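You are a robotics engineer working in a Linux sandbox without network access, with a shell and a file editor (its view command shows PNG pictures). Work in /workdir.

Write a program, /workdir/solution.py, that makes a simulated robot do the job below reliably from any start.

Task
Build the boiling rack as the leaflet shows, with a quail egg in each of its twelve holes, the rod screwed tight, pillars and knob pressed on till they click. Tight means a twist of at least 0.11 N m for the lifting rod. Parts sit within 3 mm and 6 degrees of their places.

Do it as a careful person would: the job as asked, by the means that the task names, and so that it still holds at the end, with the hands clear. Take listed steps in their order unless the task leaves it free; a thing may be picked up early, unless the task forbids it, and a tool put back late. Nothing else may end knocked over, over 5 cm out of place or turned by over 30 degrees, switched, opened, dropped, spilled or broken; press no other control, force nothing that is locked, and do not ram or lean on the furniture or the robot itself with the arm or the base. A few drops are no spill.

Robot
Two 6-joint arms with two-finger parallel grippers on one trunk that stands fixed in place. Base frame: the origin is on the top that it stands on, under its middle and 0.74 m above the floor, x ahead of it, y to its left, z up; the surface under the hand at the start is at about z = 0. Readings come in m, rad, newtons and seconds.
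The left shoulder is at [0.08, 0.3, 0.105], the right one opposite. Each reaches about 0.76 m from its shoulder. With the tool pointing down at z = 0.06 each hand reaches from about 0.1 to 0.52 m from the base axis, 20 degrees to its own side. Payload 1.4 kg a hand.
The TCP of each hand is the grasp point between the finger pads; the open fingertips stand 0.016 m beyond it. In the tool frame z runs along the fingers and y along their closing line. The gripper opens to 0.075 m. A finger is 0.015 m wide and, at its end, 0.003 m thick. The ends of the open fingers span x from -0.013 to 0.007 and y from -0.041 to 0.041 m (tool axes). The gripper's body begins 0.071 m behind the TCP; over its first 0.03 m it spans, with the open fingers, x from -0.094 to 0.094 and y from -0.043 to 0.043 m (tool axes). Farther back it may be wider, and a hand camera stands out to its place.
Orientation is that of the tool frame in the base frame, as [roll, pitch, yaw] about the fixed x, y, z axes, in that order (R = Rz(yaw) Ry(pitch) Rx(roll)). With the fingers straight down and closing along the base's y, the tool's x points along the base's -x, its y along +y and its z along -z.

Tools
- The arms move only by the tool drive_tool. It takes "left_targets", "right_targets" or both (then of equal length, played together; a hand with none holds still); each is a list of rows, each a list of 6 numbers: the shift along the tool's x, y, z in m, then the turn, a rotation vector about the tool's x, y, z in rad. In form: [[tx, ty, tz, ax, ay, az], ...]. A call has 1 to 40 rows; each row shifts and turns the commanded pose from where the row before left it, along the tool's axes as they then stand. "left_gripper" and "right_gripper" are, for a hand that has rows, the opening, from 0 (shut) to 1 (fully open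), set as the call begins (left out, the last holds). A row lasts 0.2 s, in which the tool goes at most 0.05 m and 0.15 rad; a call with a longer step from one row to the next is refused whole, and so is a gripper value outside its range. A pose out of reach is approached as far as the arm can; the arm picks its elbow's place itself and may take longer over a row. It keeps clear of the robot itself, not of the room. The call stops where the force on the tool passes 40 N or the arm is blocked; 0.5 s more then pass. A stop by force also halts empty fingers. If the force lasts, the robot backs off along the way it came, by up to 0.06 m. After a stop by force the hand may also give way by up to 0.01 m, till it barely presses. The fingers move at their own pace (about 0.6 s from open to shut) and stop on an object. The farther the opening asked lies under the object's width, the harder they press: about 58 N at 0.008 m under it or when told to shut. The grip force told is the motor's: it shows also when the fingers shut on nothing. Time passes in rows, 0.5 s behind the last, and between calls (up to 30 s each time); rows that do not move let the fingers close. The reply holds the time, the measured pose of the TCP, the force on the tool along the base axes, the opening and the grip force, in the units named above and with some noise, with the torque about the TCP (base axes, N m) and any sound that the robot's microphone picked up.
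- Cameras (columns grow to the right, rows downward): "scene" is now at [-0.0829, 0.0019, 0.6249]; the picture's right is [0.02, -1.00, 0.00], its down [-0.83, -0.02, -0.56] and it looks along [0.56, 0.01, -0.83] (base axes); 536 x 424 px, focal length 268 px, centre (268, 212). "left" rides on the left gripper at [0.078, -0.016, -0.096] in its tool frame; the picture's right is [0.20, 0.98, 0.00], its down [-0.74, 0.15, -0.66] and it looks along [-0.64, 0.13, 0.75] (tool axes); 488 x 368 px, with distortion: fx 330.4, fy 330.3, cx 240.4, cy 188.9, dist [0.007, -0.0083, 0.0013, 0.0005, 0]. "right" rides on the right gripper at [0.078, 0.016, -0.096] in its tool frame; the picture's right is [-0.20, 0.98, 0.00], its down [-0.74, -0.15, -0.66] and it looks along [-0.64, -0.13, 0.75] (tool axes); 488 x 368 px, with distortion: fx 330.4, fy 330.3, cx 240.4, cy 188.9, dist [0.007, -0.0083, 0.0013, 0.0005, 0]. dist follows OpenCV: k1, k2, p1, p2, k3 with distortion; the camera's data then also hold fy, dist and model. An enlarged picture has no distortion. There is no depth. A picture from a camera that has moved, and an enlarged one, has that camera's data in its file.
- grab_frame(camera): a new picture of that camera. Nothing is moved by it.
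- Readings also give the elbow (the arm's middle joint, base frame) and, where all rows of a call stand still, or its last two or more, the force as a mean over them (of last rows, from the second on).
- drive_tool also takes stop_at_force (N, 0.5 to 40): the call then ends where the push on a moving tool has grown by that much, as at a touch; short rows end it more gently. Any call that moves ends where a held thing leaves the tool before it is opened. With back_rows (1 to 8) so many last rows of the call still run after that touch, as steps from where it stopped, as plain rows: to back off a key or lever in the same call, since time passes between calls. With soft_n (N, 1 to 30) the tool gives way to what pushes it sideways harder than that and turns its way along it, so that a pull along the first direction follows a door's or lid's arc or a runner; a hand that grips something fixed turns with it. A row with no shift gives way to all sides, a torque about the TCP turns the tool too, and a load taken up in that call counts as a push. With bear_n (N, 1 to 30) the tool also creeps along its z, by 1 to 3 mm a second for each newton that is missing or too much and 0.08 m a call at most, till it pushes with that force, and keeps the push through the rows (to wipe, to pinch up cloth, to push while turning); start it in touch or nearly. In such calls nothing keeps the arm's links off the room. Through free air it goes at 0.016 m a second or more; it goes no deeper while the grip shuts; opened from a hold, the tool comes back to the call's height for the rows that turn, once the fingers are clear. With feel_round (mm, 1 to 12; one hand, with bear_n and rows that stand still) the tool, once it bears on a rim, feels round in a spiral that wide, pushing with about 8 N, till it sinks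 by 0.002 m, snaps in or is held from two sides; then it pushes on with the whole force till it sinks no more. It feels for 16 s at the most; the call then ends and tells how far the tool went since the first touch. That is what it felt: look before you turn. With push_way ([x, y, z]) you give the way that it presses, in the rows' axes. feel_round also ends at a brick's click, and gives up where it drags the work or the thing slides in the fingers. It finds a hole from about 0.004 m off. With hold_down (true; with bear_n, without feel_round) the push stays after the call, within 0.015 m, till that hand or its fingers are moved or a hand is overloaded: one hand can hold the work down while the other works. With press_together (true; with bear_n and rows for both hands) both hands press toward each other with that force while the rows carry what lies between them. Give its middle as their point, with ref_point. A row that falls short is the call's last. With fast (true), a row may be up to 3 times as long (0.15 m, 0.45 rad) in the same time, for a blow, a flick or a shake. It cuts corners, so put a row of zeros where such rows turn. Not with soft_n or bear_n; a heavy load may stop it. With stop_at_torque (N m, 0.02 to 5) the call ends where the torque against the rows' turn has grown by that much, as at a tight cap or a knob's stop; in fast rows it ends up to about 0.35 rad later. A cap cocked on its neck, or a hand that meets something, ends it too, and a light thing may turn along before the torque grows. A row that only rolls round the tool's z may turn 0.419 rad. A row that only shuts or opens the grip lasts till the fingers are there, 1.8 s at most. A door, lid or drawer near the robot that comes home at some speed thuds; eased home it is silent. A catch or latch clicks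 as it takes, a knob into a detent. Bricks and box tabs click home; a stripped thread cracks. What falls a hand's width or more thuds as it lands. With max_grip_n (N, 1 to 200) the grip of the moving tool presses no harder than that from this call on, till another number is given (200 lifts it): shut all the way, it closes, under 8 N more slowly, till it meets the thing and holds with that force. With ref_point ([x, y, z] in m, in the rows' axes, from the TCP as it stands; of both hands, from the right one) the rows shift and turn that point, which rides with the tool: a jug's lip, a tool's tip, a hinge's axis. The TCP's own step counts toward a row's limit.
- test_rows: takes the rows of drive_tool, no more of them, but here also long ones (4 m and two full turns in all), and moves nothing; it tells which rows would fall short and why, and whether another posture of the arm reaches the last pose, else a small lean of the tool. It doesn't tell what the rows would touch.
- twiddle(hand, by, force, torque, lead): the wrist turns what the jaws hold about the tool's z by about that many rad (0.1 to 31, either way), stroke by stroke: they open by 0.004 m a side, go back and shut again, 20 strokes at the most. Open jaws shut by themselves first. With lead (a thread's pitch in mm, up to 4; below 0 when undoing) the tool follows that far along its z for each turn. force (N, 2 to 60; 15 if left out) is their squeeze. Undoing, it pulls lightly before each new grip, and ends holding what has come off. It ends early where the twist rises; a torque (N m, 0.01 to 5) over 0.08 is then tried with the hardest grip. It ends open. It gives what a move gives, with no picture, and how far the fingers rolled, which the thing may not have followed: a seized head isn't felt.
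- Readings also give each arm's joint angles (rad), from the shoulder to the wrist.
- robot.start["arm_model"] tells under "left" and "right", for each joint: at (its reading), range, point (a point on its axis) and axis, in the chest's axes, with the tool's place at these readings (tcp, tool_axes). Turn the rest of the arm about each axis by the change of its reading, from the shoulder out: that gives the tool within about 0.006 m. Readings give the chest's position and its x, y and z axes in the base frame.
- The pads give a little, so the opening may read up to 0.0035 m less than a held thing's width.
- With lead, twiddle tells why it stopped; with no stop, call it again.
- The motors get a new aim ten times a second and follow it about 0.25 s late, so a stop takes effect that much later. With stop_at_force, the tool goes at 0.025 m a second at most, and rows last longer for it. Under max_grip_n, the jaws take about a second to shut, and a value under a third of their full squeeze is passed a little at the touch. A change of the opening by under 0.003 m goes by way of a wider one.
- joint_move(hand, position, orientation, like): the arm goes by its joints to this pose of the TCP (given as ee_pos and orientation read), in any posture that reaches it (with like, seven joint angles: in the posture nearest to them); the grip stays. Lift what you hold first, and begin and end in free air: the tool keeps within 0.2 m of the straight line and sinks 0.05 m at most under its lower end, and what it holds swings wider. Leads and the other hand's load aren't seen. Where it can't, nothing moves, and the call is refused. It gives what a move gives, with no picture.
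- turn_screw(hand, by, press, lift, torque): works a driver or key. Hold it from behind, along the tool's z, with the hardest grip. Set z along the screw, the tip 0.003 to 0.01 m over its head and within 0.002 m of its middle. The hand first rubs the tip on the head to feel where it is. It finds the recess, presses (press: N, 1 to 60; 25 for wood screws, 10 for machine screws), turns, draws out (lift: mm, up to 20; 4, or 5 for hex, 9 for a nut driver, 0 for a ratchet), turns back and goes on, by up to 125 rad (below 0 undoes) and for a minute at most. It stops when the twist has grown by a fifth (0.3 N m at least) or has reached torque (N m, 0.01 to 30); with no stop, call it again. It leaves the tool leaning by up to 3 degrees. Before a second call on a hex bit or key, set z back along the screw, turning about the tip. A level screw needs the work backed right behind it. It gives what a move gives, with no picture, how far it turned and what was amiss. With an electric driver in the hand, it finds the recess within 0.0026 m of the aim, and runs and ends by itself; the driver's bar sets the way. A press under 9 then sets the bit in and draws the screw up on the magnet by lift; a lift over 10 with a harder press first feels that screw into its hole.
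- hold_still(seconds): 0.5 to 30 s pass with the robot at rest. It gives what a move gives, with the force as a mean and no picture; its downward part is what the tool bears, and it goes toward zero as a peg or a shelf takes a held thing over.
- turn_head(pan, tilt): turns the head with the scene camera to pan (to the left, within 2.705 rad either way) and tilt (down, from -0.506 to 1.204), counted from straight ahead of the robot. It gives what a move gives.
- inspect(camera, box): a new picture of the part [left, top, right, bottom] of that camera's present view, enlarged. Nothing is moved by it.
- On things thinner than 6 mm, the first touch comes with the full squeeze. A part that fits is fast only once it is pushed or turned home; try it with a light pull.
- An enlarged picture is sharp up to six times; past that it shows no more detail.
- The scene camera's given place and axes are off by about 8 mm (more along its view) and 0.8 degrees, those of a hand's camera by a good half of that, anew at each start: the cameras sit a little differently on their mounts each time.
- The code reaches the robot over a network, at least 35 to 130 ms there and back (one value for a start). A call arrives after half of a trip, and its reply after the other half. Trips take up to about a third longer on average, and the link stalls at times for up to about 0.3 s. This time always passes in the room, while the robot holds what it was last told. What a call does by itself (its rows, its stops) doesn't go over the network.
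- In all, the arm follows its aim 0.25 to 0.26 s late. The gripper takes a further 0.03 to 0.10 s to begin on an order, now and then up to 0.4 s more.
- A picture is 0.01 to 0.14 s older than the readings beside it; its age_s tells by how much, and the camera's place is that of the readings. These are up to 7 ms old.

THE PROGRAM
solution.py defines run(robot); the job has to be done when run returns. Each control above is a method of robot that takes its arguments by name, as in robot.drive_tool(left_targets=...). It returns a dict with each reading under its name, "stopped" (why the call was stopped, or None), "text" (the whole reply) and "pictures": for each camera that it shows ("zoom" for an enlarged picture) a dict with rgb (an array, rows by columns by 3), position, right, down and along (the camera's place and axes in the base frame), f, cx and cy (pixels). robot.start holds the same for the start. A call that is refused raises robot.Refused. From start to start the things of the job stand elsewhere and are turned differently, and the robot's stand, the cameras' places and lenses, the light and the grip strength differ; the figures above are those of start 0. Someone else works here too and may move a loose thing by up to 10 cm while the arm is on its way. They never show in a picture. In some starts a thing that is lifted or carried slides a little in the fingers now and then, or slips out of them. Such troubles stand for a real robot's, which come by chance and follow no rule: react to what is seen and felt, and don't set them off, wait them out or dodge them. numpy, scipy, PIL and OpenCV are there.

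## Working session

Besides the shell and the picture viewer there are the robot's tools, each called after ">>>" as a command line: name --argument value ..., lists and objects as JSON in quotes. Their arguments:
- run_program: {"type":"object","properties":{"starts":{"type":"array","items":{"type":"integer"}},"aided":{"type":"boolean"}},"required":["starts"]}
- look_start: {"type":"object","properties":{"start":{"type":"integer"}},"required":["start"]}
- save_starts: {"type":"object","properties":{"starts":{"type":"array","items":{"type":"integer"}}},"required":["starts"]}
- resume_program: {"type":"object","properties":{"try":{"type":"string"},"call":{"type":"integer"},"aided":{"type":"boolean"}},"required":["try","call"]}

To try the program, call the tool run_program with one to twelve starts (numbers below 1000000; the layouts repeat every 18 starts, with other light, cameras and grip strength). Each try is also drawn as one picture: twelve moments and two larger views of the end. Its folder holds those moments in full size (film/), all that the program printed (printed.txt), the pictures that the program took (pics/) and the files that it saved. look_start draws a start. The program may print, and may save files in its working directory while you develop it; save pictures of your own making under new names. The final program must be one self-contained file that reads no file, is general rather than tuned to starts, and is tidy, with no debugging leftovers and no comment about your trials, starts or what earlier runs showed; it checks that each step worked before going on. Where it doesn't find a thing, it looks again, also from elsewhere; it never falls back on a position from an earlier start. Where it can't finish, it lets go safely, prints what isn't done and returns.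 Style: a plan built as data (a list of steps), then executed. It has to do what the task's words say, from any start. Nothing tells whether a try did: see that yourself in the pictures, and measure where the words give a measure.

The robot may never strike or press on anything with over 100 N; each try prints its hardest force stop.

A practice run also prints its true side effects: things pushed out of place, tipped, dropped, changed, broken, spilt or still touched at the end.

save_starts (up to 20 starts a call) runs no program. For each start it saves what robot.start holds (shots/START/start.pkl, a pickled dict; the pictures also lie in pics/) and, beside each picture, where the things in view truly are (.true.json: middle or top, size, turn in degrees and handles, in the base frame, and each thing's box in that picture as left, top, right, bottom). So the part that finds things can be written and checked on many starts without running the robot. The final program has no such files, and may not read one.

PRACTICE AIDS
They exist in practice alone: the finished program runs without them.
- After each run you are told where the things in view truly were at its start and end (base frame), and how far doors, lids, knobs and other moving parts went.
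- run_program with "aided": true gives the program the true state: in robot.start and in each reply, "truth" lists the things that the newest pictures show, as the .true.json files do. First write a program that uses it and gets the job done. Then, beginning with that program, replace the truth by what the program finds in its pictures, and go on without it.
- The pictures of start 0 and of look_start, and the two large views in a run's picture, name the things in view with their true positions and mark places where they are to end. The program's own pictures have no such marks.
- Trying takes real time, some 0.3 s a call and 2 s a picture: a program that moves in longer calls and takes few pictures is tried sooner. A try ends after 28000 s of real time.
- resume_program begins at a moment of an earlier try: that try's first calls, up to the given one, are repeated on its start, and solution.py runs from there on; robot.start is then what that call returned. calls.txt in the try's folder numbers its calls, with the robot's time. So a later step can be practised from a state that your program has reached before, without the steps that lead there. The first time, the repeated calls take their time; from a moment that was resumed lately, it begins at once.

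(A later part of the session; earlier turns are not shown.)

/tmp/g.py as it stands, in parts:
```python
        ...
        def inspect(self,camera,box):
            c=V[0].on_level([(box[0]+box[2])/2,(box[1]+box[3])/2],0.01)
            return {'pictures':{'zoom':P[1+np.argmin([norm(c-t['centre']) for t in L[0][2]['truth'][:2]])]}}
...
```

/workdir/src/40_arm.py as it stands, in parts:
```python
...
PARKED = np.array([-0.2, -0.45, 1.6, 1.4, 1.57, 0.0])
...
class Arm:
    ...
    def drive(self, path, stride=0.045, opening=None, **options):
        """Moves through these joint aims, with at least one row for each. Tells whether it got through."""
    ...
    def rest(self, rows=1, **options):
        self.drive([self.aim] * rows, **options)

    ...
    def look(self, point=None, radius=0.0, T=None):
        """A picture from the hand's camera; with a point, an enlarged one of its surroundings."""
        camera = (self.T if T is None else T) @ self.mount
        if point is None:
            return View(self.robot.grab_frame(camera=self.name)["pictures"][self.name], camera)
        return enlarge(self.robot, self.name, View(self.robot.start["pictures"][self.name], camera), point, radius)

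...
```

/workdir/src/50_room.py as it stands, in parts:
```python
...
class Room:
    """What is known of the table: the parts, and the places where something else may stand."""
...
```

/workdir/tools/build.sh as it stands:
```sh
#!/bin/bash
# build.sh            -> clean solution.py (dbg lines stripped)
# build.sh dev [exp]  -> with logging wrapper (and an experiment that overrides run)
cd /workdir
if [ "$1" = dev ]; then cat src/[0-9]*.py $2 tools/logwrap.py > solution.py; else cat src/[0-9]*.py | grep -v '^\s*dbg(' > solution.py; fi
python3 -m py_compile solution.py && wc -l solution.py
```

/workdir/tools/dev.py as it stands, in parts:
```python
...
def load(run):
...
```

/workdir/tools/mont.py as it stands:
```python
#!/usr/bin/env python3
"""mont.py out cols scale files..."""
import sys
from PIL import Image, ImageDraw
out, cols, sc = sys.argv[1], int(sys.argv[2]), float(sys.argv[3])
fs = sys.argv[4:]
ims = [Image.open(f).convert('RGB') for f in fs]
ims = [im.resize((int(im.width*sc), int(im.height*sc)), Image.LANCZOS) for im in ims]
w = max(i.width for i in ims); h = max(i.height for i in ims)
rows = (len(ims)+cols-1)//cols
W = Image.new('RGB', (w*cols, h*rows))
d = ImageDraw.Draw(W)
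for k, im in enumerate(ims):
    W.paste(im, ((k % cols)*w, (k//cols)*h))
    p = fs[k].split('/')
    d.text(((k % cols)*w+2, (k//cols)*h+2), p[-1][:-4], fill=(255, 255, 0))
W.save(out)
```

View /tmp/m.png

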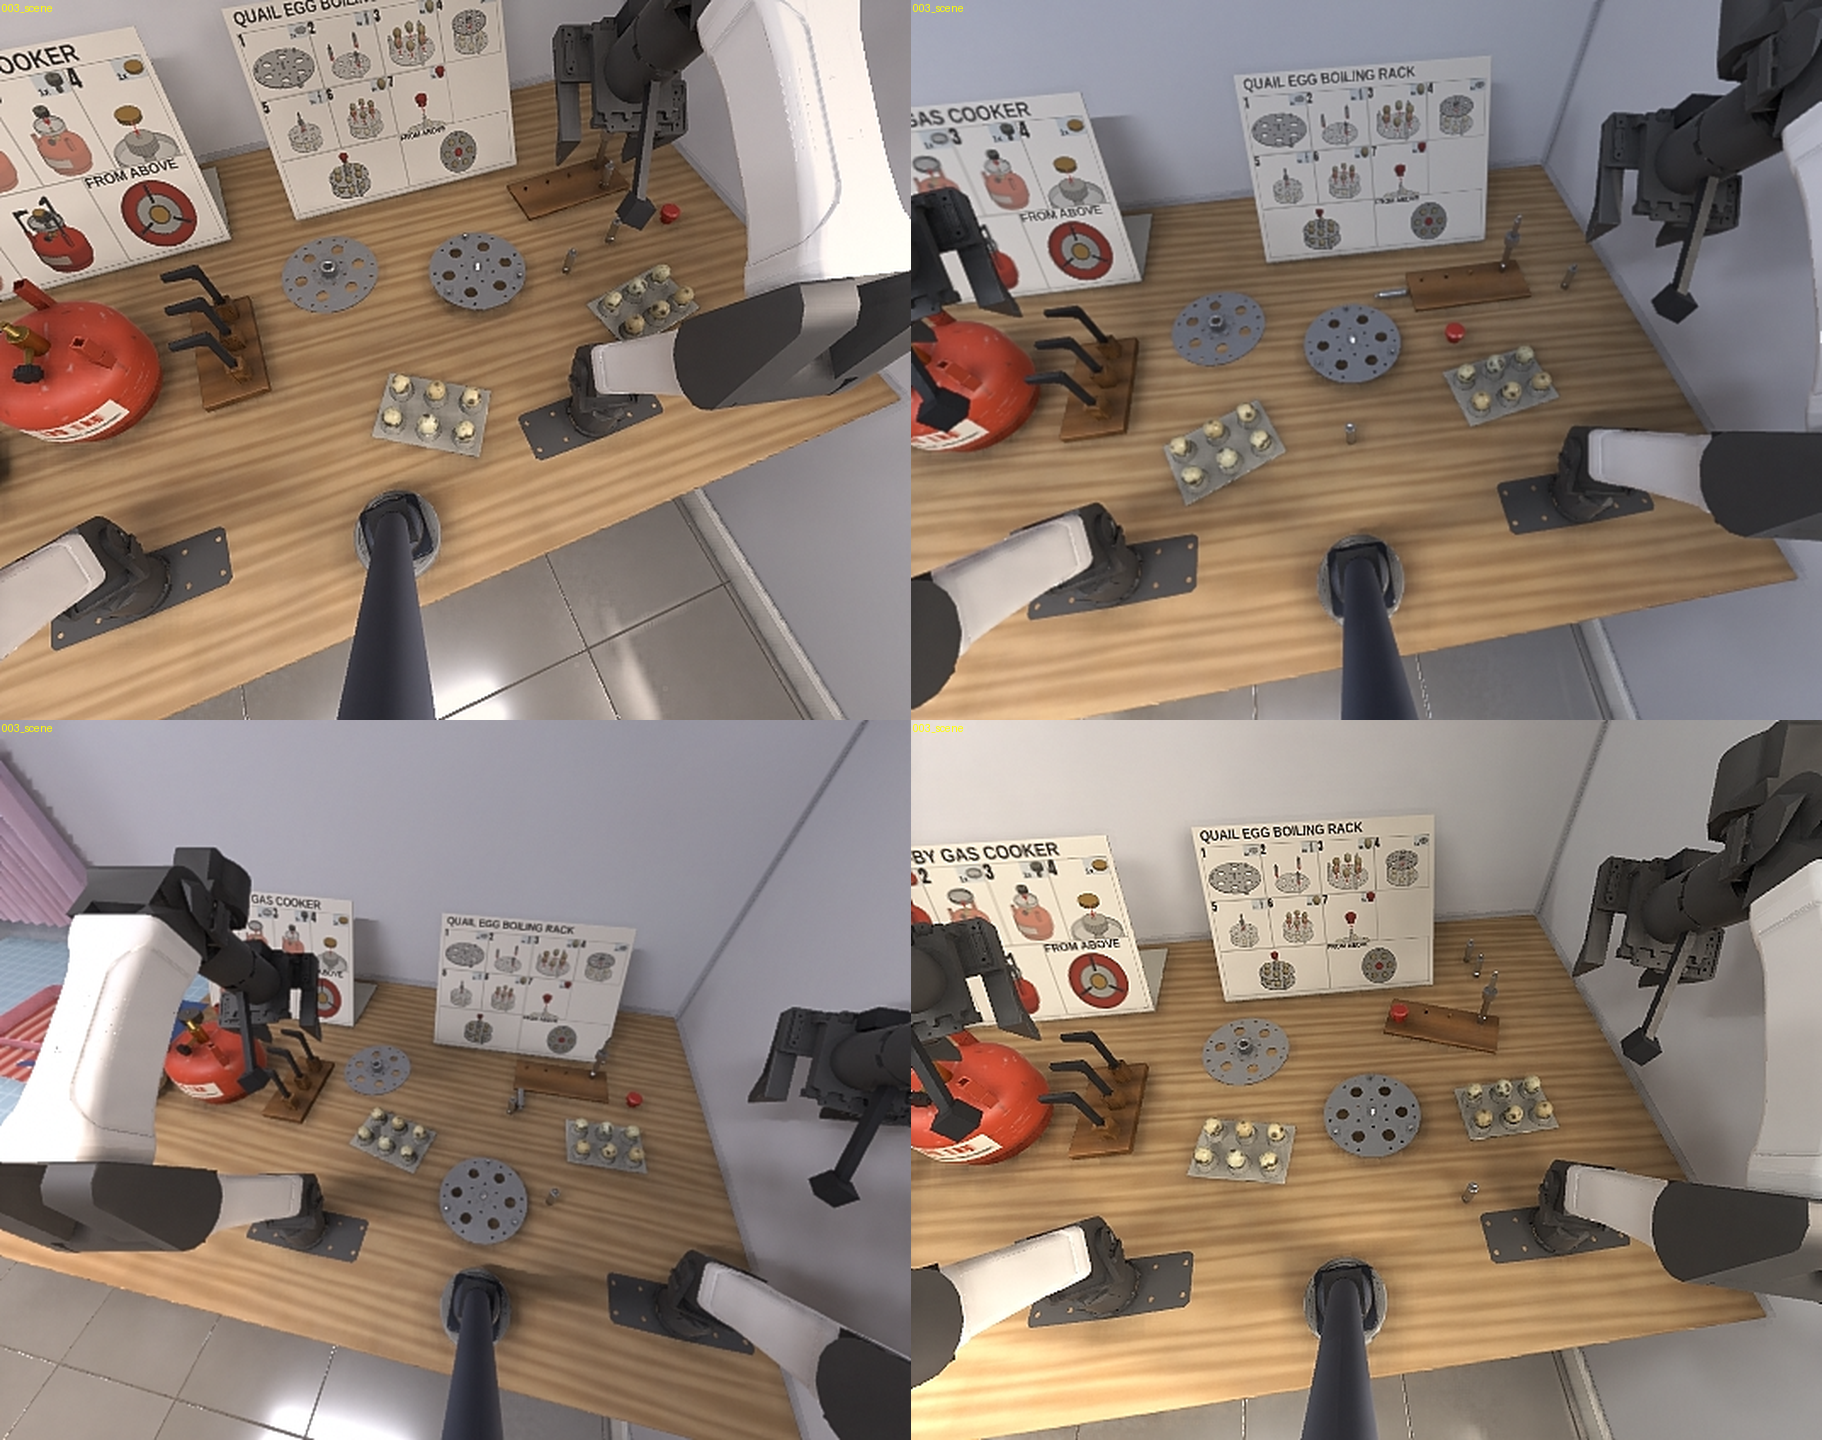

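```bash
cd /workdir && grep candidate runs/013_start16/printed.txt | grep -v egg; grep candidate runs/009_start3/printed.txt | grep -v egg; python3 - <<'EOF'
import json,glob
for s in range(18):
    out=[]
    for f in glob.glob(f'/workdir/shots/{s}/pics/*.true.json'):
        T=json.load(open(f)); T=T if isinstance(T,list) else T['things']
        for t in T:
            if 'fresh' not in t['name'] and 'base' not in t['name'] and 'tier' not in t['name']:
                k=(t['name'][-8:],tuple(t['centre']),t.get('tilt'))
                if k not in out: out.append(k)
    print(s,[o for o in sorted(out) if o[0][-4:] in('llar',' rod','knob')])
EOF
python3 tools/mont.py /tmp/m.png 4 0.9 runs/013_start16/pics/0{07,08,09,10,11,12,13,14,15,16,17,18}_zoom.png
```

```text
  19: candidate pillar [365.39 -16.21  -0.  ] score 0.463 share 0.856 107 agree 0.42
  20: candidate pillar [ 182.74 -106.01   -0.  ] score 0.455 share 0.833 130 agree 0.46
  21: candidate pillar [371.11 481.22  -0.  ] score 0.333 share 0.559 66 agree 0.302
  22: candidate pillar [390.78 501.85   0.  ] score 0.315 share 0.483 57 agree 0.308
  23: candidate pillar [311.23 481.51  -0.  ] score 0.279 share 0.484 60 agree 0.232
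  24: candidate pillar [ 582.49 -225.21   -0.  ] score 0.273 share 0.591 65 agree 0.266
  25: candidate pillar [-22.61 518.6   -0.  ] score 0.259 share 0.211 35 agree 0.176
  26: candidate rod [ 495.23 -192.23    8.  ] score 0.422 share 0.91 212 agree 0.447
  27: candidate rod [426.15 476.66   8.  ] score 0.247 share 0.415 93 agree 0.205
  28: candidate knob [ 440.83 -277.69   -0.  ] score 0.546 share 0.855 130 agree 0.508
  19: candidate pillar [ 583.69 -331.74   -0.  ] score 0.419 share 0.888 119 agree 0.458
  20: candidate pillar [ 117.81 -185.97   -0.  ] score 0.371 share 0.781 150 agree 0.432
  21: candidate pillar [328.17 381.52  -0.  ] score 0.368 share 0.458 76 agree 0.335
  22: candidate pillar [383.65 376.52  -0.  ] score 0.366 share 0.512 83 agree 0.33
  23: candidate pillar [444.13 376.27  -0.  ] score 0.363 share 0.542 84 agree 0.34
  24: candidate pillar [ 633.09 -324.57   -0.  ] score 0.355 share 0.887 110 agree 0.391
  25: candidate pillar [465.06 391.83   0.  ] score 0.34 share 0.325 50 agree 0.282
  26: candidate rod [ 448.14 -300.83    8.  ] score 0.442 share 0.937 268 agree 0.455
  27: candidate rod [320.07 374.39   8.  ] score 0.299 share 0.267 88 agree 0.185
  28: candidate rod [432.1  369.34   8.  ] score 0.278 share 0.202 63 agree 0.153
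  29: candidate rod [393.54 365.62   8.  ] score 0.244 share 0.234 73 agree 0.14
  30: candidate rod [367.   362.52   8.  ] score 0.218 share 0.294 96 agree 0.137
  31: candidate knob [ 485.95 -150.1     0.  ] score 0.494 share 0.931 161 agree 0.527
0 [('k pillar', (0.443, -0.104, 0.036), 0), ('k pillar', (0.478, 0.031, 0.028), 0)]
1 [('k pillar', (0.19, -0.015, 0.028), 0), ('k pillar', (0.452, -0.121, 0.007), 90)]
2 [('k pillar', (0.19, -0.047, 0.028), 0), ('k pillar', (0.221, 0.002, 0.028), 0)]
3 [('k pillar', (0.119, -0.189, 0.028), 0), ('k pillar', (0.634, -0.324, 0.028), 0)]
4 [('k pillar', (0.237, -0.104, 0.028), 0), ('k pillar', (0.346, -0.337, 0.028), 0)]
5 [('k pillar', (0.299, -0.385, 0.028), 0), ('k pillar', (0.444, -0.533, 0.036), 0)]
6 [('k pillar', (0.363, -0.31, 0.028), 0), ('k pillar', (0.472, 0.108, 0.028), 0)]
7 [('k pillar', (0.362, -0.334, 0.028), 0), ('k pillar', (0.383, -0.134, 0.028), 0)]
8 [('k pillar', (0.522, -0.154, 0.028), 0), ('k pillar', (0.528, 0.154, 0.028), 0)]
9 [('k pillar', (0.393, -0.05, 0.028), 0), ('k pillar', (0.508, -0.091, 0.028), 0)]
10 [('k pillar', (0.483, 0.04, 0.028), 0), ('k pillar', (0.512, -0.227, 0.028), 0)]
11 [('k pillar', (0.491, -0.219, 0.028), 0), ('k pillar', (0.522, -0.004, 0.028), 0)]
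12 [('k pillar', (0.237, -0.03, 0.028), 0), ('k pillar', (0.28, -0.109, 0.028), 0)]
13 [('k pillar', (0.227, -0.003, 0.028), 0), ('k pillar', (0.325, 0.077, 0.028), 0)]
14 [('k pillar', (0.154, -0.1, 0.028), 0), ('k pillar', (0.237, -0.053, 0.028), 0)]
15 [('k pillar', (0.461, -0.063, 0.028), 0), ('k pillar', (0.517, -0.211, 0.028), 0)]
16 [('k pillar', (0.191, -0.107, 0.028), 0), ('k pillar', (0.373, -0.017, 0.028), 0)]
17 [('k pillar', (0.359, -0.414, 0.028), 0), ('k pillar', (0.359, -0.292, 0.028), 0)]
```

View /tmp/m.png

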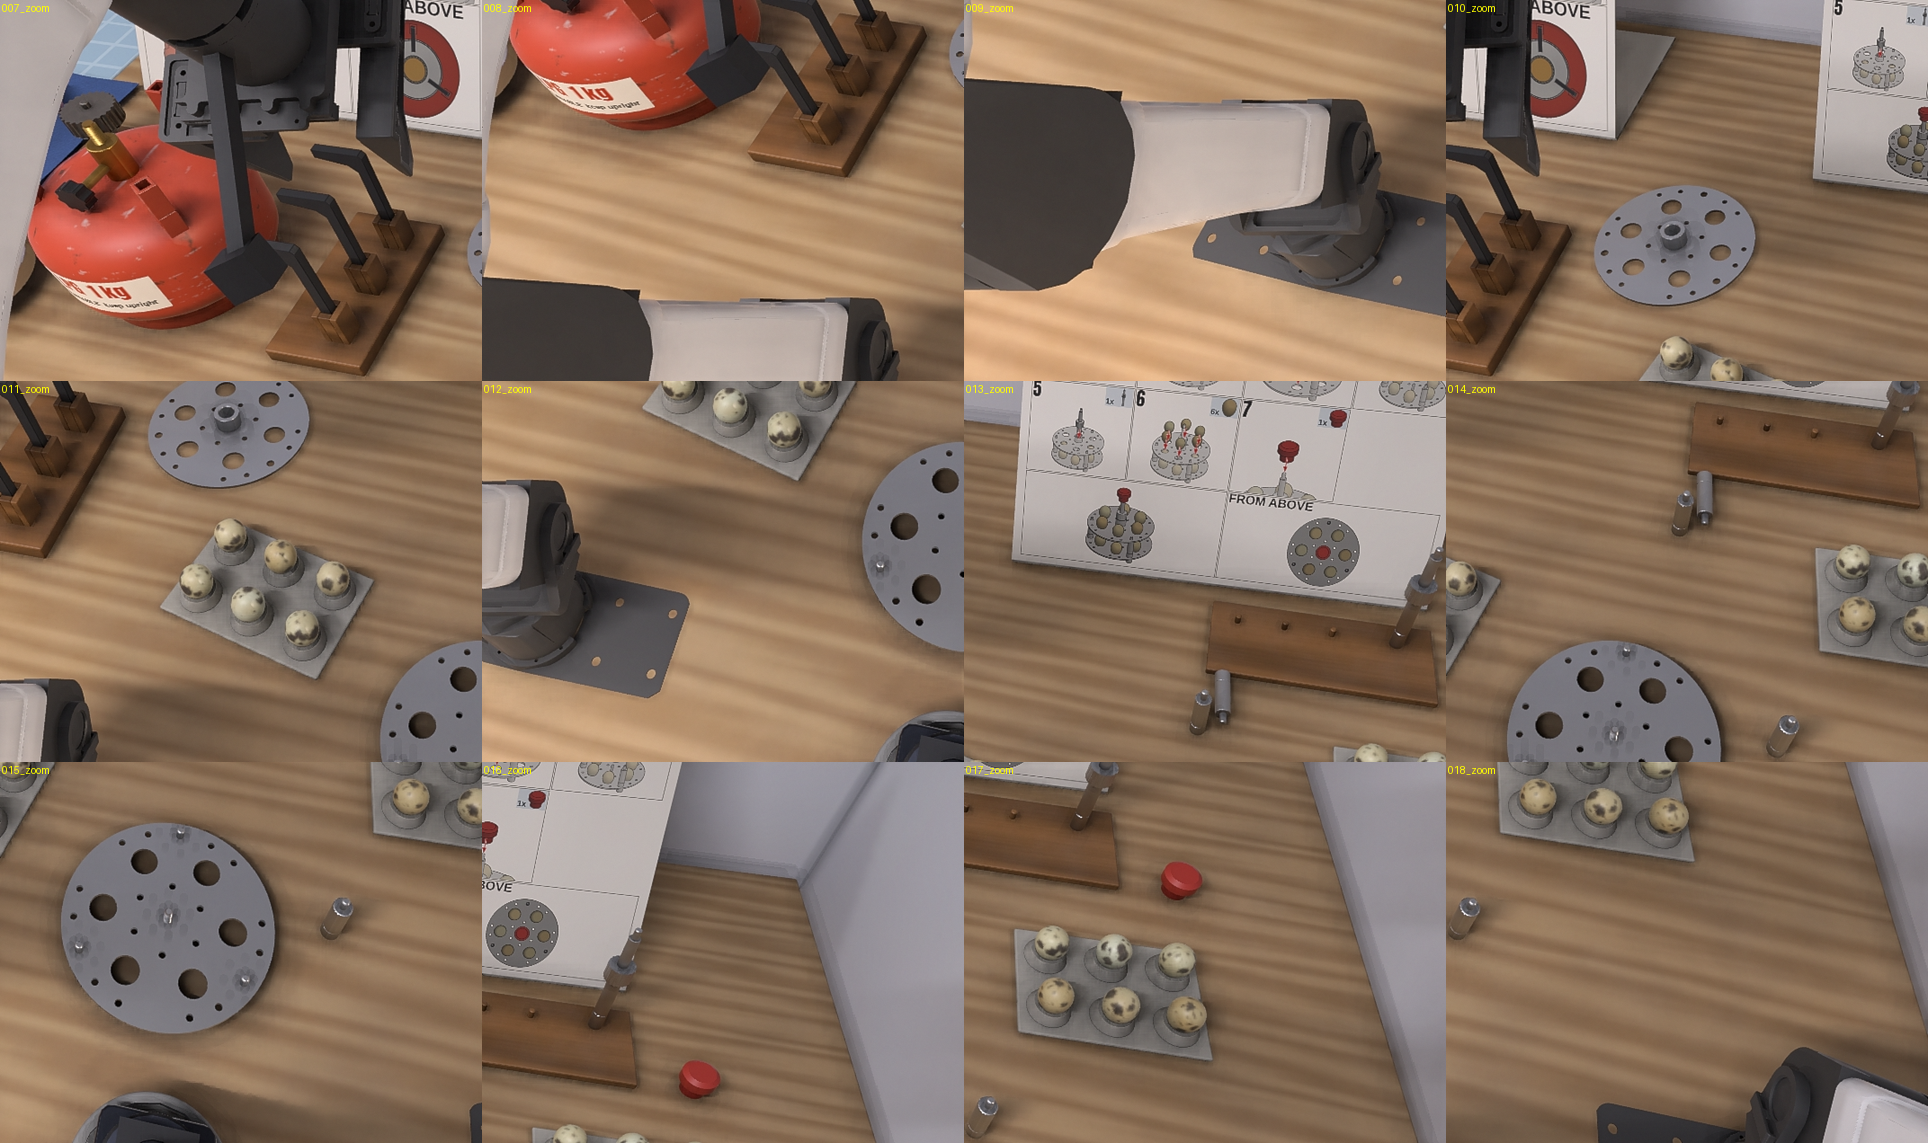

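```bash
cd /workdir
cat > exp/e12.py <<'EOF'
def look_elsewhere(room): pass
def run(robot):
    room = Room(robot)
    for arm in room.arms:
        arm.drive([arm.aim + [0, -0.15, -0.05, 0, 0, 0], PARKED])
    robot.grab_frame(camera="scene")
    for y in np.linspace(20, 424 - 72 - 30, 6):
        for x in np.linspace(0, 536 - 91, 6):
            robot.inspect(camera="scene", box=[int(x), int(y), int(x) + 91, int(y) + 72])
    for arm in room.arms:
        for swing in (0, 0.6, 1.2):
            arm.drive([PARKED + [swing, 0, 0, -0.5, 0, 0]]); arm.rest(); arm.look()
        robot.grab_frame(camera="scene")
        arm.drive([PARKED])
EOF
tools/build.sh dev exp/e12.py
```

```text
1745 solution.py
```

>>> run_program --starts '[18,19,20,21,22,23,24,25,26]' --aided true

```text
start 18: the program ran to its end; ended at 28 s after 61 calls; force stops 0; side effects: none; picture: runs/017_start18/film.png
truly, at the start (base frame, m): egg rack base middle [0.277, 0.055, 0.016], turned -95.0 degrees; upper egg tier middle [0.396, 0.265, 0.01], turned 102.0 degrees; fresh quail egg middle [0.164, 0.29, 0.023], turned 133.0 degrees; fresh quail egg middle [0.213, 0.296, 0.023], turned 145.0 degrees; fresh quail egg middle [0.169, 0.24, 0.023], turned 56.0 degrees; fresh quail egg middle [0.219, 0.246, 0.023], turned -171.0 degrees; fresh quail egg middle [0.175, 0.191, 0.023], turned 12.0 degrees; fresh quail egg middle [0.225, 0.196, 0.023], turned -140.0 degrees; fresh quail egg middle [0.138, -0.108, 0.023], turned 4.0 degrees; fresh quail egg middle [0.187, -0.101, 0.023], turned 10.0 degrees; fresh quail egg middle [0.145, -0.157, 0.023], turned 13.0 degrees; fresh quail egg middle [0.194, -0.15, 0.023], turned 119.0 degrees; fresh quail egg middle [0.152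, -0.207, 0.023], turned -132.0 degrees; fresh quail egg middle [0.201, -0.2, 0.023], turned 69.0 degrees; rack pillar middle [0.478, 0.031, 0.028], turned 116.0 degrees; rack pillar middle [0.443, -0.104, 0.036], turned -7.0 degrees
truly, at the end (base frame, m): egg rack base middle [0.277, 0.055, 0.016], turned -95.0 degrees; upper egg tier middle [0.396, 0.265, 0.01], turned 102.0 degrees; fresh quail egg middle [0.164, 0.29, 0.023], turned 133.0 degrees; fresh quail egg middle [0.213, 0.296, 0.023], turned 145.0 degrees; fresh quail egg middle [0.169, 0.24, 0.023], turned 56.0 degrees; fresh quail egg middle [0.219, 0.246, 0.023], turned -171.0 degrees; fresh quail egg middle [0.175, 0.191, 0.023], turned 12.0 degrees; fresh quail egg middle [0.225, 0.196, 0.023], turned -140.0 degrees; fresh quail egg middle [0.138, -0.108, 0.023], turned 4.0 degrees; fresh quail egg middle [0.187, -0.101, 0.023], turned 10.0 degrees; fresh quail egg middle [0.145, -0.157, 0.023], turned 13.0 degrees; fresh quail egg middle [0.194, -0.15, 0.023], turned 119.0 degrees; fresh quail egg middle [0.152, -0.207, 0.023], turned -132.0 degrees; fresh quail egg middle [0.201, -0.2, 0.023], turned 69.0 degrees; rack pillar middle [0.478, 0.031, 0.028], turned 116.0 degrees; rack pillar middle [0.443, -0.104, 0.036], turned -7.0 degrees

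start 19: the program ran to its end; ended at 25 s after 61 calls; force stops 0; side effects: none; picture: runs/017_start19/film.png
truly, at the start (base frame, m): egg rack base middle [0.355, -0.04, 0.016], turned -89.0 degrees; upper egg tier middle [0.433, 0.179, 0.01], turned -172.0 degrees; fresh quail egg middle [0.165, 0.205, 0.023], turned 149.0 degrees; fresh quail egg middle [0.211, 0.223, 0.023], turned 161.0 degrees; fresh quail egg middle [0.184, 0.158, 0.023], turned 71.0 degrees; fresh quail egg middle [0.23, 0.177, 0.023], turned -155.0 degrees; fresh quail egg middle [0.202, 0.112, 0.023], turned 27.0 degrees; fresh quail egg middle [0.249, 0.131, 0.023], turned -124.0 degrees; fresh quail egg middle [0.211, -0.211, 0.023], turned 6.0 degrees; fresh quail egg middle [0.26, -0.203, 0.023], turned 12.0 degrees; fresh quail egg middle [0.219, -0.261, 0.023], turned 15.0 degrees; fresh quail egg middle [0.268, -0.252, 0.023], turned 120.0 degrees; fresh quail egg middle [0.228, -0.31, 0.023], turned -130.0 degrees; fresh quail egg middle [0.277, -0.302, 0.023], turned 71.0 degrees; rack pillar middle [0.19, -0.015, 0.028], turned -57.0 degrees; rack pillar middle [0.452, -0.121, 0.007], turned -180.0 degrees
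truly, at the end (base frame, m): egg rack base middle [0.355, -0.04, 0.016], turned -89.0 degrees; upper egg tier middle [0.433, 0.179, 0.01], turned -172.0 degrees; fresh quail egg middle [0.165, 0.205, 0.023], turned 149.0 degrees; fresh quail egg middle [0.211, 0.223, 0.023], turned 161.0 degrees; fresh quail egg middle [0.184, 0.158, 0.023], turned 71.0 degrees; fresh quail egg middle [0.23, 0.177, 0.023], turned -155.0 degrees; fresh quail egg middle [0.202, 0.112, 0.023], turned 27.0 degrees; fresh quail egg middle [0.249, 0.131, 0.023], turned -124.0 degrees; fresh quail egg middle [0.211, -0.211, 0.023], turned 6.0 degrees; fresh quail egg middle [0.26, -0.203, 0.023], turned 12.0 degrees; fresh quail egg middle [0.219, -0.261, 0.023], turned 15.0 degrees; fresh quail egg middle [0.268, -0.252, 0.023], turned 120.0 degrees; fresh quail egg middle [0.228, -0.31, 0.023], turned -130.0 degrees; fresh quail egg middle [0.277, -0.302, 0.023], turned 71.0 degrees; rack pillar middle [0.19, -0.015, 0.028], turned -57.0 degrees; rack pillar middle [0.452, -0.121, 0.007], turned -180.0 degrees

start 20: the program ran to its end; ended at 25 s after 61 calls; force stops 0; side effects: none; picture: runs/017_start20/film.png
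truly, at the start (base frame, m): egg rack base middle [0.359, 0.04, 0.016], turned -83.0 degrees; upper egg tier middle [0.434, 0.254, 0.01], turned -76.0 degrees; fresh quail egg middle [0.233, 0.329, 0.023], turned 128.0 degrees; fresh quail egg middle [0.283, 0.33, 0.023], turned 140.0 degrees; fresh quail egg middle [0.234, 0.279, 0.023], turned 50.0 degrees; fresh quail egg middle [0.284, 0.279, 0.023], turned -176.0 degrees; fresh quail egg middle [0.235, 0.229, 0.023], turned 6.0 degrees; fresh quail egg middle [0.285, 0.229, 0.023], turned -146.0 degrees; fresh quail egg middle [0.157, -0.117, 0.023], turned 10.0 degrees; fresh quail egg middle [0.205, -0.105, 0.023], turned 16.0 degrees; fresh quail egg middle [0.169, -0.166, 0.023], turned 19.0 degrees; fresh quail egg middle [0.218, -0.153, 0.023], turned 125.0 degrees; fresh quail egg middle [0.182, -0.214, 0.023], turned -126.0 degrees; fresh quail egg middle [0.23, -0.202, 0.023], turned 75.0 degrees; rack pillar middle [0.221, 0.002, 0.028], turned -28.0 degrees; rack pillar middle [0.19, -0.047, 0.028], turned -133.0 degrees
truly, at the end (base frame, m): egg rack base middle [0.359, 0.04, 0.016], turned -83.0 degrees; upper egg tier middle [0.434, 0.254, 0.01], turned -76.0 degrees; fresh quail egg middle [0.233, 0.329, 0.023], turned 128.0 degrees; fresh quail egg middle [0.283, 0.33, 0.023], turned 140.0 degrees; fresh quail egg middle [0.234, 0.279, 0.023], turned 50.0 degrees; fresh quail egg middle [0.284, 0.279, 0.023], turned -176.0 degrees; fresh quail egg middle [0.235, 0.229, 0.023], turned 6.0 degrees; fresh quail egg middle [0.285, 0.229, 0.023], turned -146.0 degrees; fresh quail egg middle [0.157, -0.117, 0.023], turned 10.0 degrees; fresh quail egg middle [0.205, -0.105, 0.023], turned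 16.0 degrees; fresh quail egg middle [0.169, -0.166, 0.023], turned 19.0 degrees; fresh quail egg middle [0.218, -0.153, 0.023], turned 125.0 degrees; fresh quail egg middle [0.182, -0.214, 0.023], turned -126.0 degrees; fresh quail egg middle [0.23, -0.202, 0.023], turned 75.0 degrees; rack pillar middle [0.221, 0.002, 0.028], turned -28.0 degrees; rack pillar middle [0.19, -0.047, 0.028], turned -133.0 degrees

start 21: the program ran to its end; ended at 27 s after 61 calls; force stops 0; side effects: none; picture: runs/017_start21/film.png
truly, at the start (base frame, m): egg rack base middle [0.273, -0.07, 0.016], turned -94.0 degrees; upper egg tier middle [0.443, 0.14, 0.01], turned -104.0 degrees; fresh quail egg middle [0.226, 0.193, 0.023], turned 114.0 degrees; fresh quail egg middle [0.275, 0.182, 0.023], turned 126.0 degrees; fresh quail egg middle [0.215, 0.144, 0.023], turned 37.0 degrees; fresh quail egg middle [0.264, 0.133, 0.023], turned 170.0 degrees; fresh quail egg middle [0.204, 0.095, 0.023], turned -7.0 degrees; fresh quail egg middle [0.253, 0.084, 0.023], turned -159.0 degrees; fresh quail egg middle [0.236, -0.242, 0.023], turned -2.0 degrees; fresh quail egg middle [0.286, -0.241, 0.023], turned 3.0 degrees; fresh quail egg middle [0.238, -0.292, 0.023], turned 7.0 degrees; fresh quail egg middle [0.288, -0.291, 0.023], turned 112.0 degrees; fresh quail egg middle [0.239, -0.342, 0.023], turned -138.0 degrees; fresh quail egg middle [0.289, -0.341, 0.023], turned 63.0 degrees; rack pillar middle [0.119, -0.189, 0.028], turned -175.0 degrees; rack pillar middle [0.634, -0.324, 0.028], turned -79.0 degrees
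truly, at the end (base frame, m): egg rack base middle [0.273, -0.07, 0.016], turned -94.0 degrees; upper egg tier middle [0.443, 0.14, 0.01], turned -104.0 degrees; fresh quail egg middle [0.226, 0.193, 0.023], turned 114.0 degrees; fresh quail egg middle [0.275, 0.182, 0.023], turned 126.0 degrees; fresh quail egg middle [0.215, 0.144, 0.023], turned 37.0 degrees; fresh quail egg middle [0.264, 0.133, 0.023], turned 170.0 degrees; fresh quail egg middle [0.204, 0.095, 0.023], turned -7.0 degrees; fresh quail egg middle [0.253, 0.084, 0.023], turned -159.0 degrees; fresh quail egg middle [0.236, -0.242, 0.023], turned -2.0 degrees; fresh quail egg middle [0.286, -0.241, 0.023], turned 3.0 degrees; fresh quail egg middle [0.238, -0.292, 0.023], turned 7.0 degrees; fresh quail egg middle [0.288, -0.291, 0.023], turned 112.0 degrees; fresh quail egg middle [0.239, -0.342, 0.023], turned -138.0 degrees; fresh quail egg middle [0.289, -0.341, 0.023], turned 63.0 degrees; rack pillar middle [0.119, -0.189, 0.028], turned -175.0 degrees; rack pillar middle [0.634, -0.324, 0.028], turned -79.0 degrees

start 22: the program ran to its end; ended at 24 s after 61 calls; force stops 0; side effects: none; picture: runs/017_start22/film.png
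truly, at the start (base frame, m): egg rack base middle [0.347, -0.042, 0.016], turned -89.0 degrees; upper egg tier middle [0.445, 0.193, 0.01], turned 69.0 degrees; fresh quail egg middle [0.219, 0.213, 0.023], turned 103.0 degrees; fresh quail egg middle [0.264, 0.193, 0.023], turned 115.0 degrees; fresh quail egg middle [0.198, 0.167, 0.023], turned 26.0 degrees; fresh quail egg middle [0.244, 0.147, 0.023], turned 159.0 degrees; fresh quail egg middle [0.178, 0.121, 0.023], turned -19.0 degrees; fresh quail egg middle [0.224, 0.101, 0.023], turned -170.0 degrees; fresh quail egg middle [0.195, -0.236, 0.023], turned 17.0 degrees; fresh quail egg middle [0.241, -0.218, 0.023], turned 23.0 degrees; fresh quail egg middle [0.213, -0.283, 0.023], turned 26.0 degrees; fresh quail egg middle [0.26, -0.264, 0.023], turned 132.0 degrees; fresh quail egg middle [0.231, -0.329, 0.023], turned -119.0 degrees; fresh quail egg middle [0.278, -0.311, 0.023], turned 82.0 degrees; rack pillar middle [0.237, -0.104, 0.028], turned 174.0 degrees; rack pillar middle [0.346, -0.337, 0.028], turned 180.0 degrees
truly, at the end (base frame, m): egg rack base middle [0.347, -0.042, 0.016], turned -89.0 degrees; upper egg tier middle [0.445, 0.193, 0.01], turned 69.0 degrees; fresh quail egg middle [0.219, 0.213, 0.023], turned 103.0 degrees; fresh quail egg middle [0.264, 0.193, 0.023], turned 115.0 degrees; fresh quail egg middle [0.198, 0.167, 0.023], turned 26.0 degrees; fresh quail egg middle [0.244, 0.147, 0.023], turned 159.0 degrees; fresh quail egg middle [0.178, 0.121, 0.023], turned -19.0 degrees; fresh quail egg middle [0.224, 0.101, 0.023], turned -170.0 degrees; fresh quail egg middle [0.195, -0.236, 0.023], turned 17.0 degrees; fresh quail egg middle [0.241, -0.218, 0.023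], turned 23.0 degrees; fresh quail egg middle [0.213, -0.283, 0.023], turned 26.0 degrees; fresh quail egg middle [0.26, -0.264, 0.023], turned 132.0 degrees; fresh quail egg middle [0.231, -0.329, 0.023], turned -119.0 degrees; fresh quail egg middle [0.278, -0.311, 0.023], turned 82.0 degrees; rack pillar middle [0.237, -0.104, 0.028], turned 174.0 degrees; rack pillar middle [0.346, -0.337, 0.028], turned 180.0 degrees

start 23: the program ran to its end; ended at 25 s after 61 calls; force stops 0; side effects: none; picture: runs/017_start23/film.png
truly, at the start (base frame, m): egg rack base middle [0.345, -0.244, 0.016], turned -94.0 degrees; upper egg tier middle [0.433, -0.02, 0.01], turned -89.0 degrees; fresh quail egg middle [0.147, -0.037, 0.023], turned 94.0 degrees; fresh quail egg middle [0.189, -0.064, 0.023], turned 106.0 degrees; fresh quail egg middle [0.12, -0.079, 0.023], turned 17.0 degrees; fresh quail egg middle [0.162, -0.106, 0.023], turned 150.0 degrees; fresh quail egg middle [0.093, -0.121, 0.023], turned -27.0 degrees; fresh quail egg middle [0.136, -0.148, 0.023], turned -179.0 degrees; fresh quail egg middle [0.158, -0.421, 0.023], turned 6.0 degrees; fresh quail egg middle [0.207, -0.412, 0.023], turned 12.0 degrees; fresh quail egg middle [0.167, -0.47, 0.023], turned 16.0 degrees; fresh quail egg middle [0.216, -0.461, 0.023], turned 121.0 degrees; fresh quail egg middle [0.176, -0.519, 0.023], turned -130.0 degrees; fresh quail egg middle [0.225, -0.51, 0.023], turned 71.0 degrees; rack pillar middle [0.444, -0.533, 0.036], turned 77.0 degrees; rack pillar middle [0.299, -0.385, 0.028], turned 45.0 degrees
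truly, at the end (base frame, m): egg rack base middle [0.345, -0.244, 0.016], turned -94.0 degrees; upper egg tier middle [0.433, -0.02, 0.01], turned -89.0 degrees; fresh quail egg middle [0.147, -0.037, 0.023], turned 94.0 degrees; fresh quail egg middle [0.189, -0.064, 0.023], turned 106.0 degrees; fresh quail egg middle [0.12, -0.079, 0.023], turned 17.0 degrees; fresh quail egg middle [0.162, -0.106, 0.023], turned 150.0 degrees; fresh quail egg middle [0.093, -0.121, 0.023], turned -27.0 degrees; fresh quail egg middle [0.136, -0.148, 0.023], turned -179.0 degrees; fresh quail egg middle [0.158, -0.421, 0.023], turned 6.0 degrees; fresh quail egg middle [0.207, -0.412, 0.023], turned 12.0 degrees; fresh quail egg middle [0.167, -0.47, 0.023], turned 16.0 degrees; fresh quail egg middle [0.216, -0.461, 0.023], turned 121.0 degrees; fresh quail egg middle [0.176, -0.519, 0.023], turned -130.0 degrees; fresh quail egg middle [0.225, -0.51, 0.023], turned 71.0 degrees; rack pillar middle [0.444, -0.533, 0.036], turned 77.0 degrees; rack pillar middle [0.299, -0.385, 0.028], turned 45.0 degrees

start 24: the program ran to its end; ended at 25 s after 61 calls; force stops 0; side effects: none; picture: runs/017_start24/film.png
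truly, at the start (base frame, m): egg rack base middle [0.269, 0.027, 0.016], turned -72.0 degrees; upper egg tier middle [0.45, 0.285, 0.01], turned -89.0 degrees; fresh quail egg middle [0.233, 0.277, 0.023], turned 116.0 degrees; fresh quail egg middle [0.282, 0.268, 0.023], turned 128.0 degrees; fresh quail egg middle [0.223, 0.228, 0.023], turned 39.0 degrees; fresh quail egg middle [0.272, 0.219, 0.023], turned 172.0 degrees; fresh quail egg middle [0.214, 0.179, 0.023], turned -6.0 degrees; fresh quail egg middle [0.263, 0.17, 0.023], turned -157.0 degrees; fresh quail egg middle [0.232, -0.114, 0.023], turned -2.0 degrees; fresh quail egg middle [0.282, -0.112, 0.023], turned 4.0 degrees; fresh quail egg middle [0.234, -0.164, 0.023], turned 8.0 degrees; fresh quail egg middle [0.284, -0.162, 0.023], turned 113.0 degrees; fresh quail egg middle [0.237, -0.214, 0.023], turned -137.0 degrees; fresh quail egg middle [0.286, -0.212, 0.023], turned 64.0 degrees; rack pillar middle [0.472, 0.108, 0.028], turned -137.0 degrees; rack pillar middle [0.363, -0.31, 0.028], turned 129.0 degrees
truly, at the end (base frame, m): egg rack base middle [0.269, 0.027, 0.016], turned -72.0 degrees; upper egg tier middle [0.45, 0.285, 0.01], turned -89.0 degrees; fresh quail egg middle [0.233, 0.277, 0.023], turned 116.0 degrees; fresh quail egg middle [0.282, 0.268, 0.023], turned 128.0 degrees; fresh quail egg middle [0.223, 0.228, 0.023], turned 39.0 degrees; fresh quail egg middle [0.272, 0.219, 0.023], turned 172.0 degrees; fresh quail egg middle [0.214, 0.179, 0.023], turned -6.0 degrees; fresh quail egg middle [0.263, 0.17, 0.023], turned -157.0 degrees; fresh quail egg middle [0.232, -0.114, 0.023], turned -2.0 degrees; fresh quail egg middle [0.282, -0.112, 0.023], turned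 4.0 degrees; fresh quail egg middle [0.234, -0.164, 0.023], turned 8.0 degrees; fresh quail egg middle [0.284, -0.162, 0.023], turned 113.0 degrees; fresh quail egg middle [0.237, -0.214, 0.023], turned -137.0 degrees; fresh quail egg middle [0.286, -0.212, 0.023], turned 64.0 degrees; rack pillar middle [0.472, 0.108, 0.028], turned -137.0 degrees; rack pillar middle [0.363, -0.31, 0.028], turned 129.0 degrees

start 25: the program ran to its end; ended at 25 s after 61 calls; force stops 0; side effects: none; picture: runs/017_start25/film.png
truly, at the start (base frame, m): egg rack base middle [0.238, -0.058, 0.016], turned -70.0 degrees; upper egg tier middle [0.435, 0.196, 0.01], turned -98.0 degrees; fresh quail egg middle [0.192, 0.204, 0.023], turned 108.0 degrees; fresh quail egg middle [0.24, 0.188, 0.023], turned 120.0 degrees; fresh quail egg middle [0.176, 0.157, 0.023], turned 30.0 degrees; fresh quail egg middle [0.223, 0.141, 0.023], turned 164.0 degrees; fresh quail egg middle [0.16, 0.11, 0.023], turned -14.0 degrees; fresh quail egg middle [0.207, 0.094, 0.023], turned -165.0 degrees; fresh quail egg middle [0.197, -0.236, 0.023], turned 10.0 degrees; fresh quail egg middle [0.246, -0.224, 0.023], turned 16.0 degrees; fresh quail egg middle [0.209, -0.284, 0.023], turned 19.0 degrees; fresh quail egg middle [0.258, -0.272, 0.023], turned 125.0 degrees; fresh quail egg middle [0.222, -0.333, 0.023], turned -126.0 degrees; fresh quail egg middle [0.27, -0.321, 0.023], turned 75.0 degrees; rack pillar middle [0.383, -0.134, 0.028], turned 1.0 degrees; rack pillar middle [0.362, -0.334, 0.028], turned 162.0 degrees
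truly, at the end (base frame, m): egg rack base middle [0.238, -0.058, 0.016], turned -70.0 degrees; upper egg tier middle [0.435, 0.196, 0.01], turned -98.0 degrees; fresh quail egg middle [0.192, 0.204, 0.023], turned 108.0 degrees; fresh quail egg middle [0.24, 0.188, 0.023], turned 120.0 degrees; fresh quail egg middle [0.176, 0.157, 0.023], turned 30.0 degrees; fresh quail egg middle [0.223, 0.141, 0.023], turned 164.0 degrees; fresh quail egg middle [0.16, 0.11, 0.023], turned -14.0 degrees; fresh quail egg middle [0.207, 0.094, 0.023], turned -165.0 degrees; fresh quail egg middle [0.197, -0.236, 0.023], turned 10.0 degrees; fresh quail egg middle [0.246, -0.224, 0.023], turned 16.0 degrees; fresh quail egg middle [0.209, -0.284, 0.023], turned 19.0 degrees; fresh quail egg middle [0.258, -0.272, 0.023], turned 125.0 degrees; fresh quail egg middle [0.222, -0.333, 0.023], turned -126.0 degrees; fresh quail egg middle [0.27, -0.321, 0.023], turned 75.0 degrees; rack pillar middle [0.383, -0.134, 0.028], turned 1.0 degrees; rack pillar middle [0.362, -0.334, 0.028], turned 162.0 degrees

start 26: the program ran to its end; ended at 28 s after 61 calls; force stops 0; side effects: none; picture: runs/017_start26/film.png
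truly, at the start (base frame, m): egg rack base middle [0.216, 0.052, 0.016], turned 87.0 degrees; upper egg tier middle [0.439, 0.266, 0.01], turned 2.0 degrees; fresh quail egg middle [0.153, 0.287, 0.023], turned 161.0 degrees; fresh quail egg middle [0.194, 0.315, 0.023], turned 173.0 degrees; fresh quail egg middle [0.182, 0.245, 0.023], turned 84.0 degrees; fresh quail egg middle [0.223, 0.274, 0.023], turned -143.0 degrees; fresh quail egg middle [0.21, 0.204, 0.023], turned 40.0 degrees; fresh quail egg middle [0.251, 0.233, 0.023], turned -112.0 degrees; fresh quail egg middle [0.231, -0.104, 0.023], turned 9.0 degrees; fresh quail egg middle [0.28, -0.092, 0.023], turned 15.0 degrees; fresh quail egg middle [0.243, -0.152, 0.023], turned 18.0 degrees; fresh quail egg middle [0.292, -0.141, 0.023], turned 124.0 degrees; fresh quail egg middle [0.254, -0.201, 0.023], turned -127.0 degrees; fresh quail egg middle [0.303, -0.19, 0.023], turned 74.0 degrees; rack pillar middle [0.528, 0.154, 0.028], turned 71.0 degrees; rack pillar middle [0.522, -0.154, 0.028], turned 29.0 degrees
truly, at the end (base frame, m): egg rack base middle [0.216, 0.052, 0.016], turned 87.0 degrees; upper egg tier middle [0.439, 0.266, 0.01], turned 2.0 degrees; fresh quail egg middle [0.153, 0.287, 0.023], turned 161.0 degrees; fresh quail egg middle [0.194, 0.315, 0.023], turned 173.0 degrees; fresh quail egg middle [0.182, 0.245, 0.023], turned 84.0 degrees; fresh quail egg middle [0.223, 0.274, 0.023], turned -143.0 degrees; fresh quail egg middle [0.21, 0.204, 0.023], turned 40.0 degrees; fresh quail egg middle [0.251, 0.233, 0.023], turned -112.0 degrees; fresh quail egg middle [0.231, -0.104, 0.023], turned 9.0 degrees; fresh quail egg middle [0.28, -0.092, 0.023], turned 15.0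 degrees; fresh quail egg middle [0.243, -0.152, 0.023], turned 18.0 degrees; fresh quail egg middle [0.292, -0.141, 0.023], turned 124.0 degrees; fresh quail egg middle [0.254, -0.201, 0.023], turned -127.0 degrees; fresh quail egg middle [0.303, -0.19, 0.023], turned 74.0 degrees; rack pillar middle [0.528, 0.154, 0.028], turned 71.0 degrees; rack pillar middle [0.522, -0.154, 0.028], turned 29.0 degrees
```

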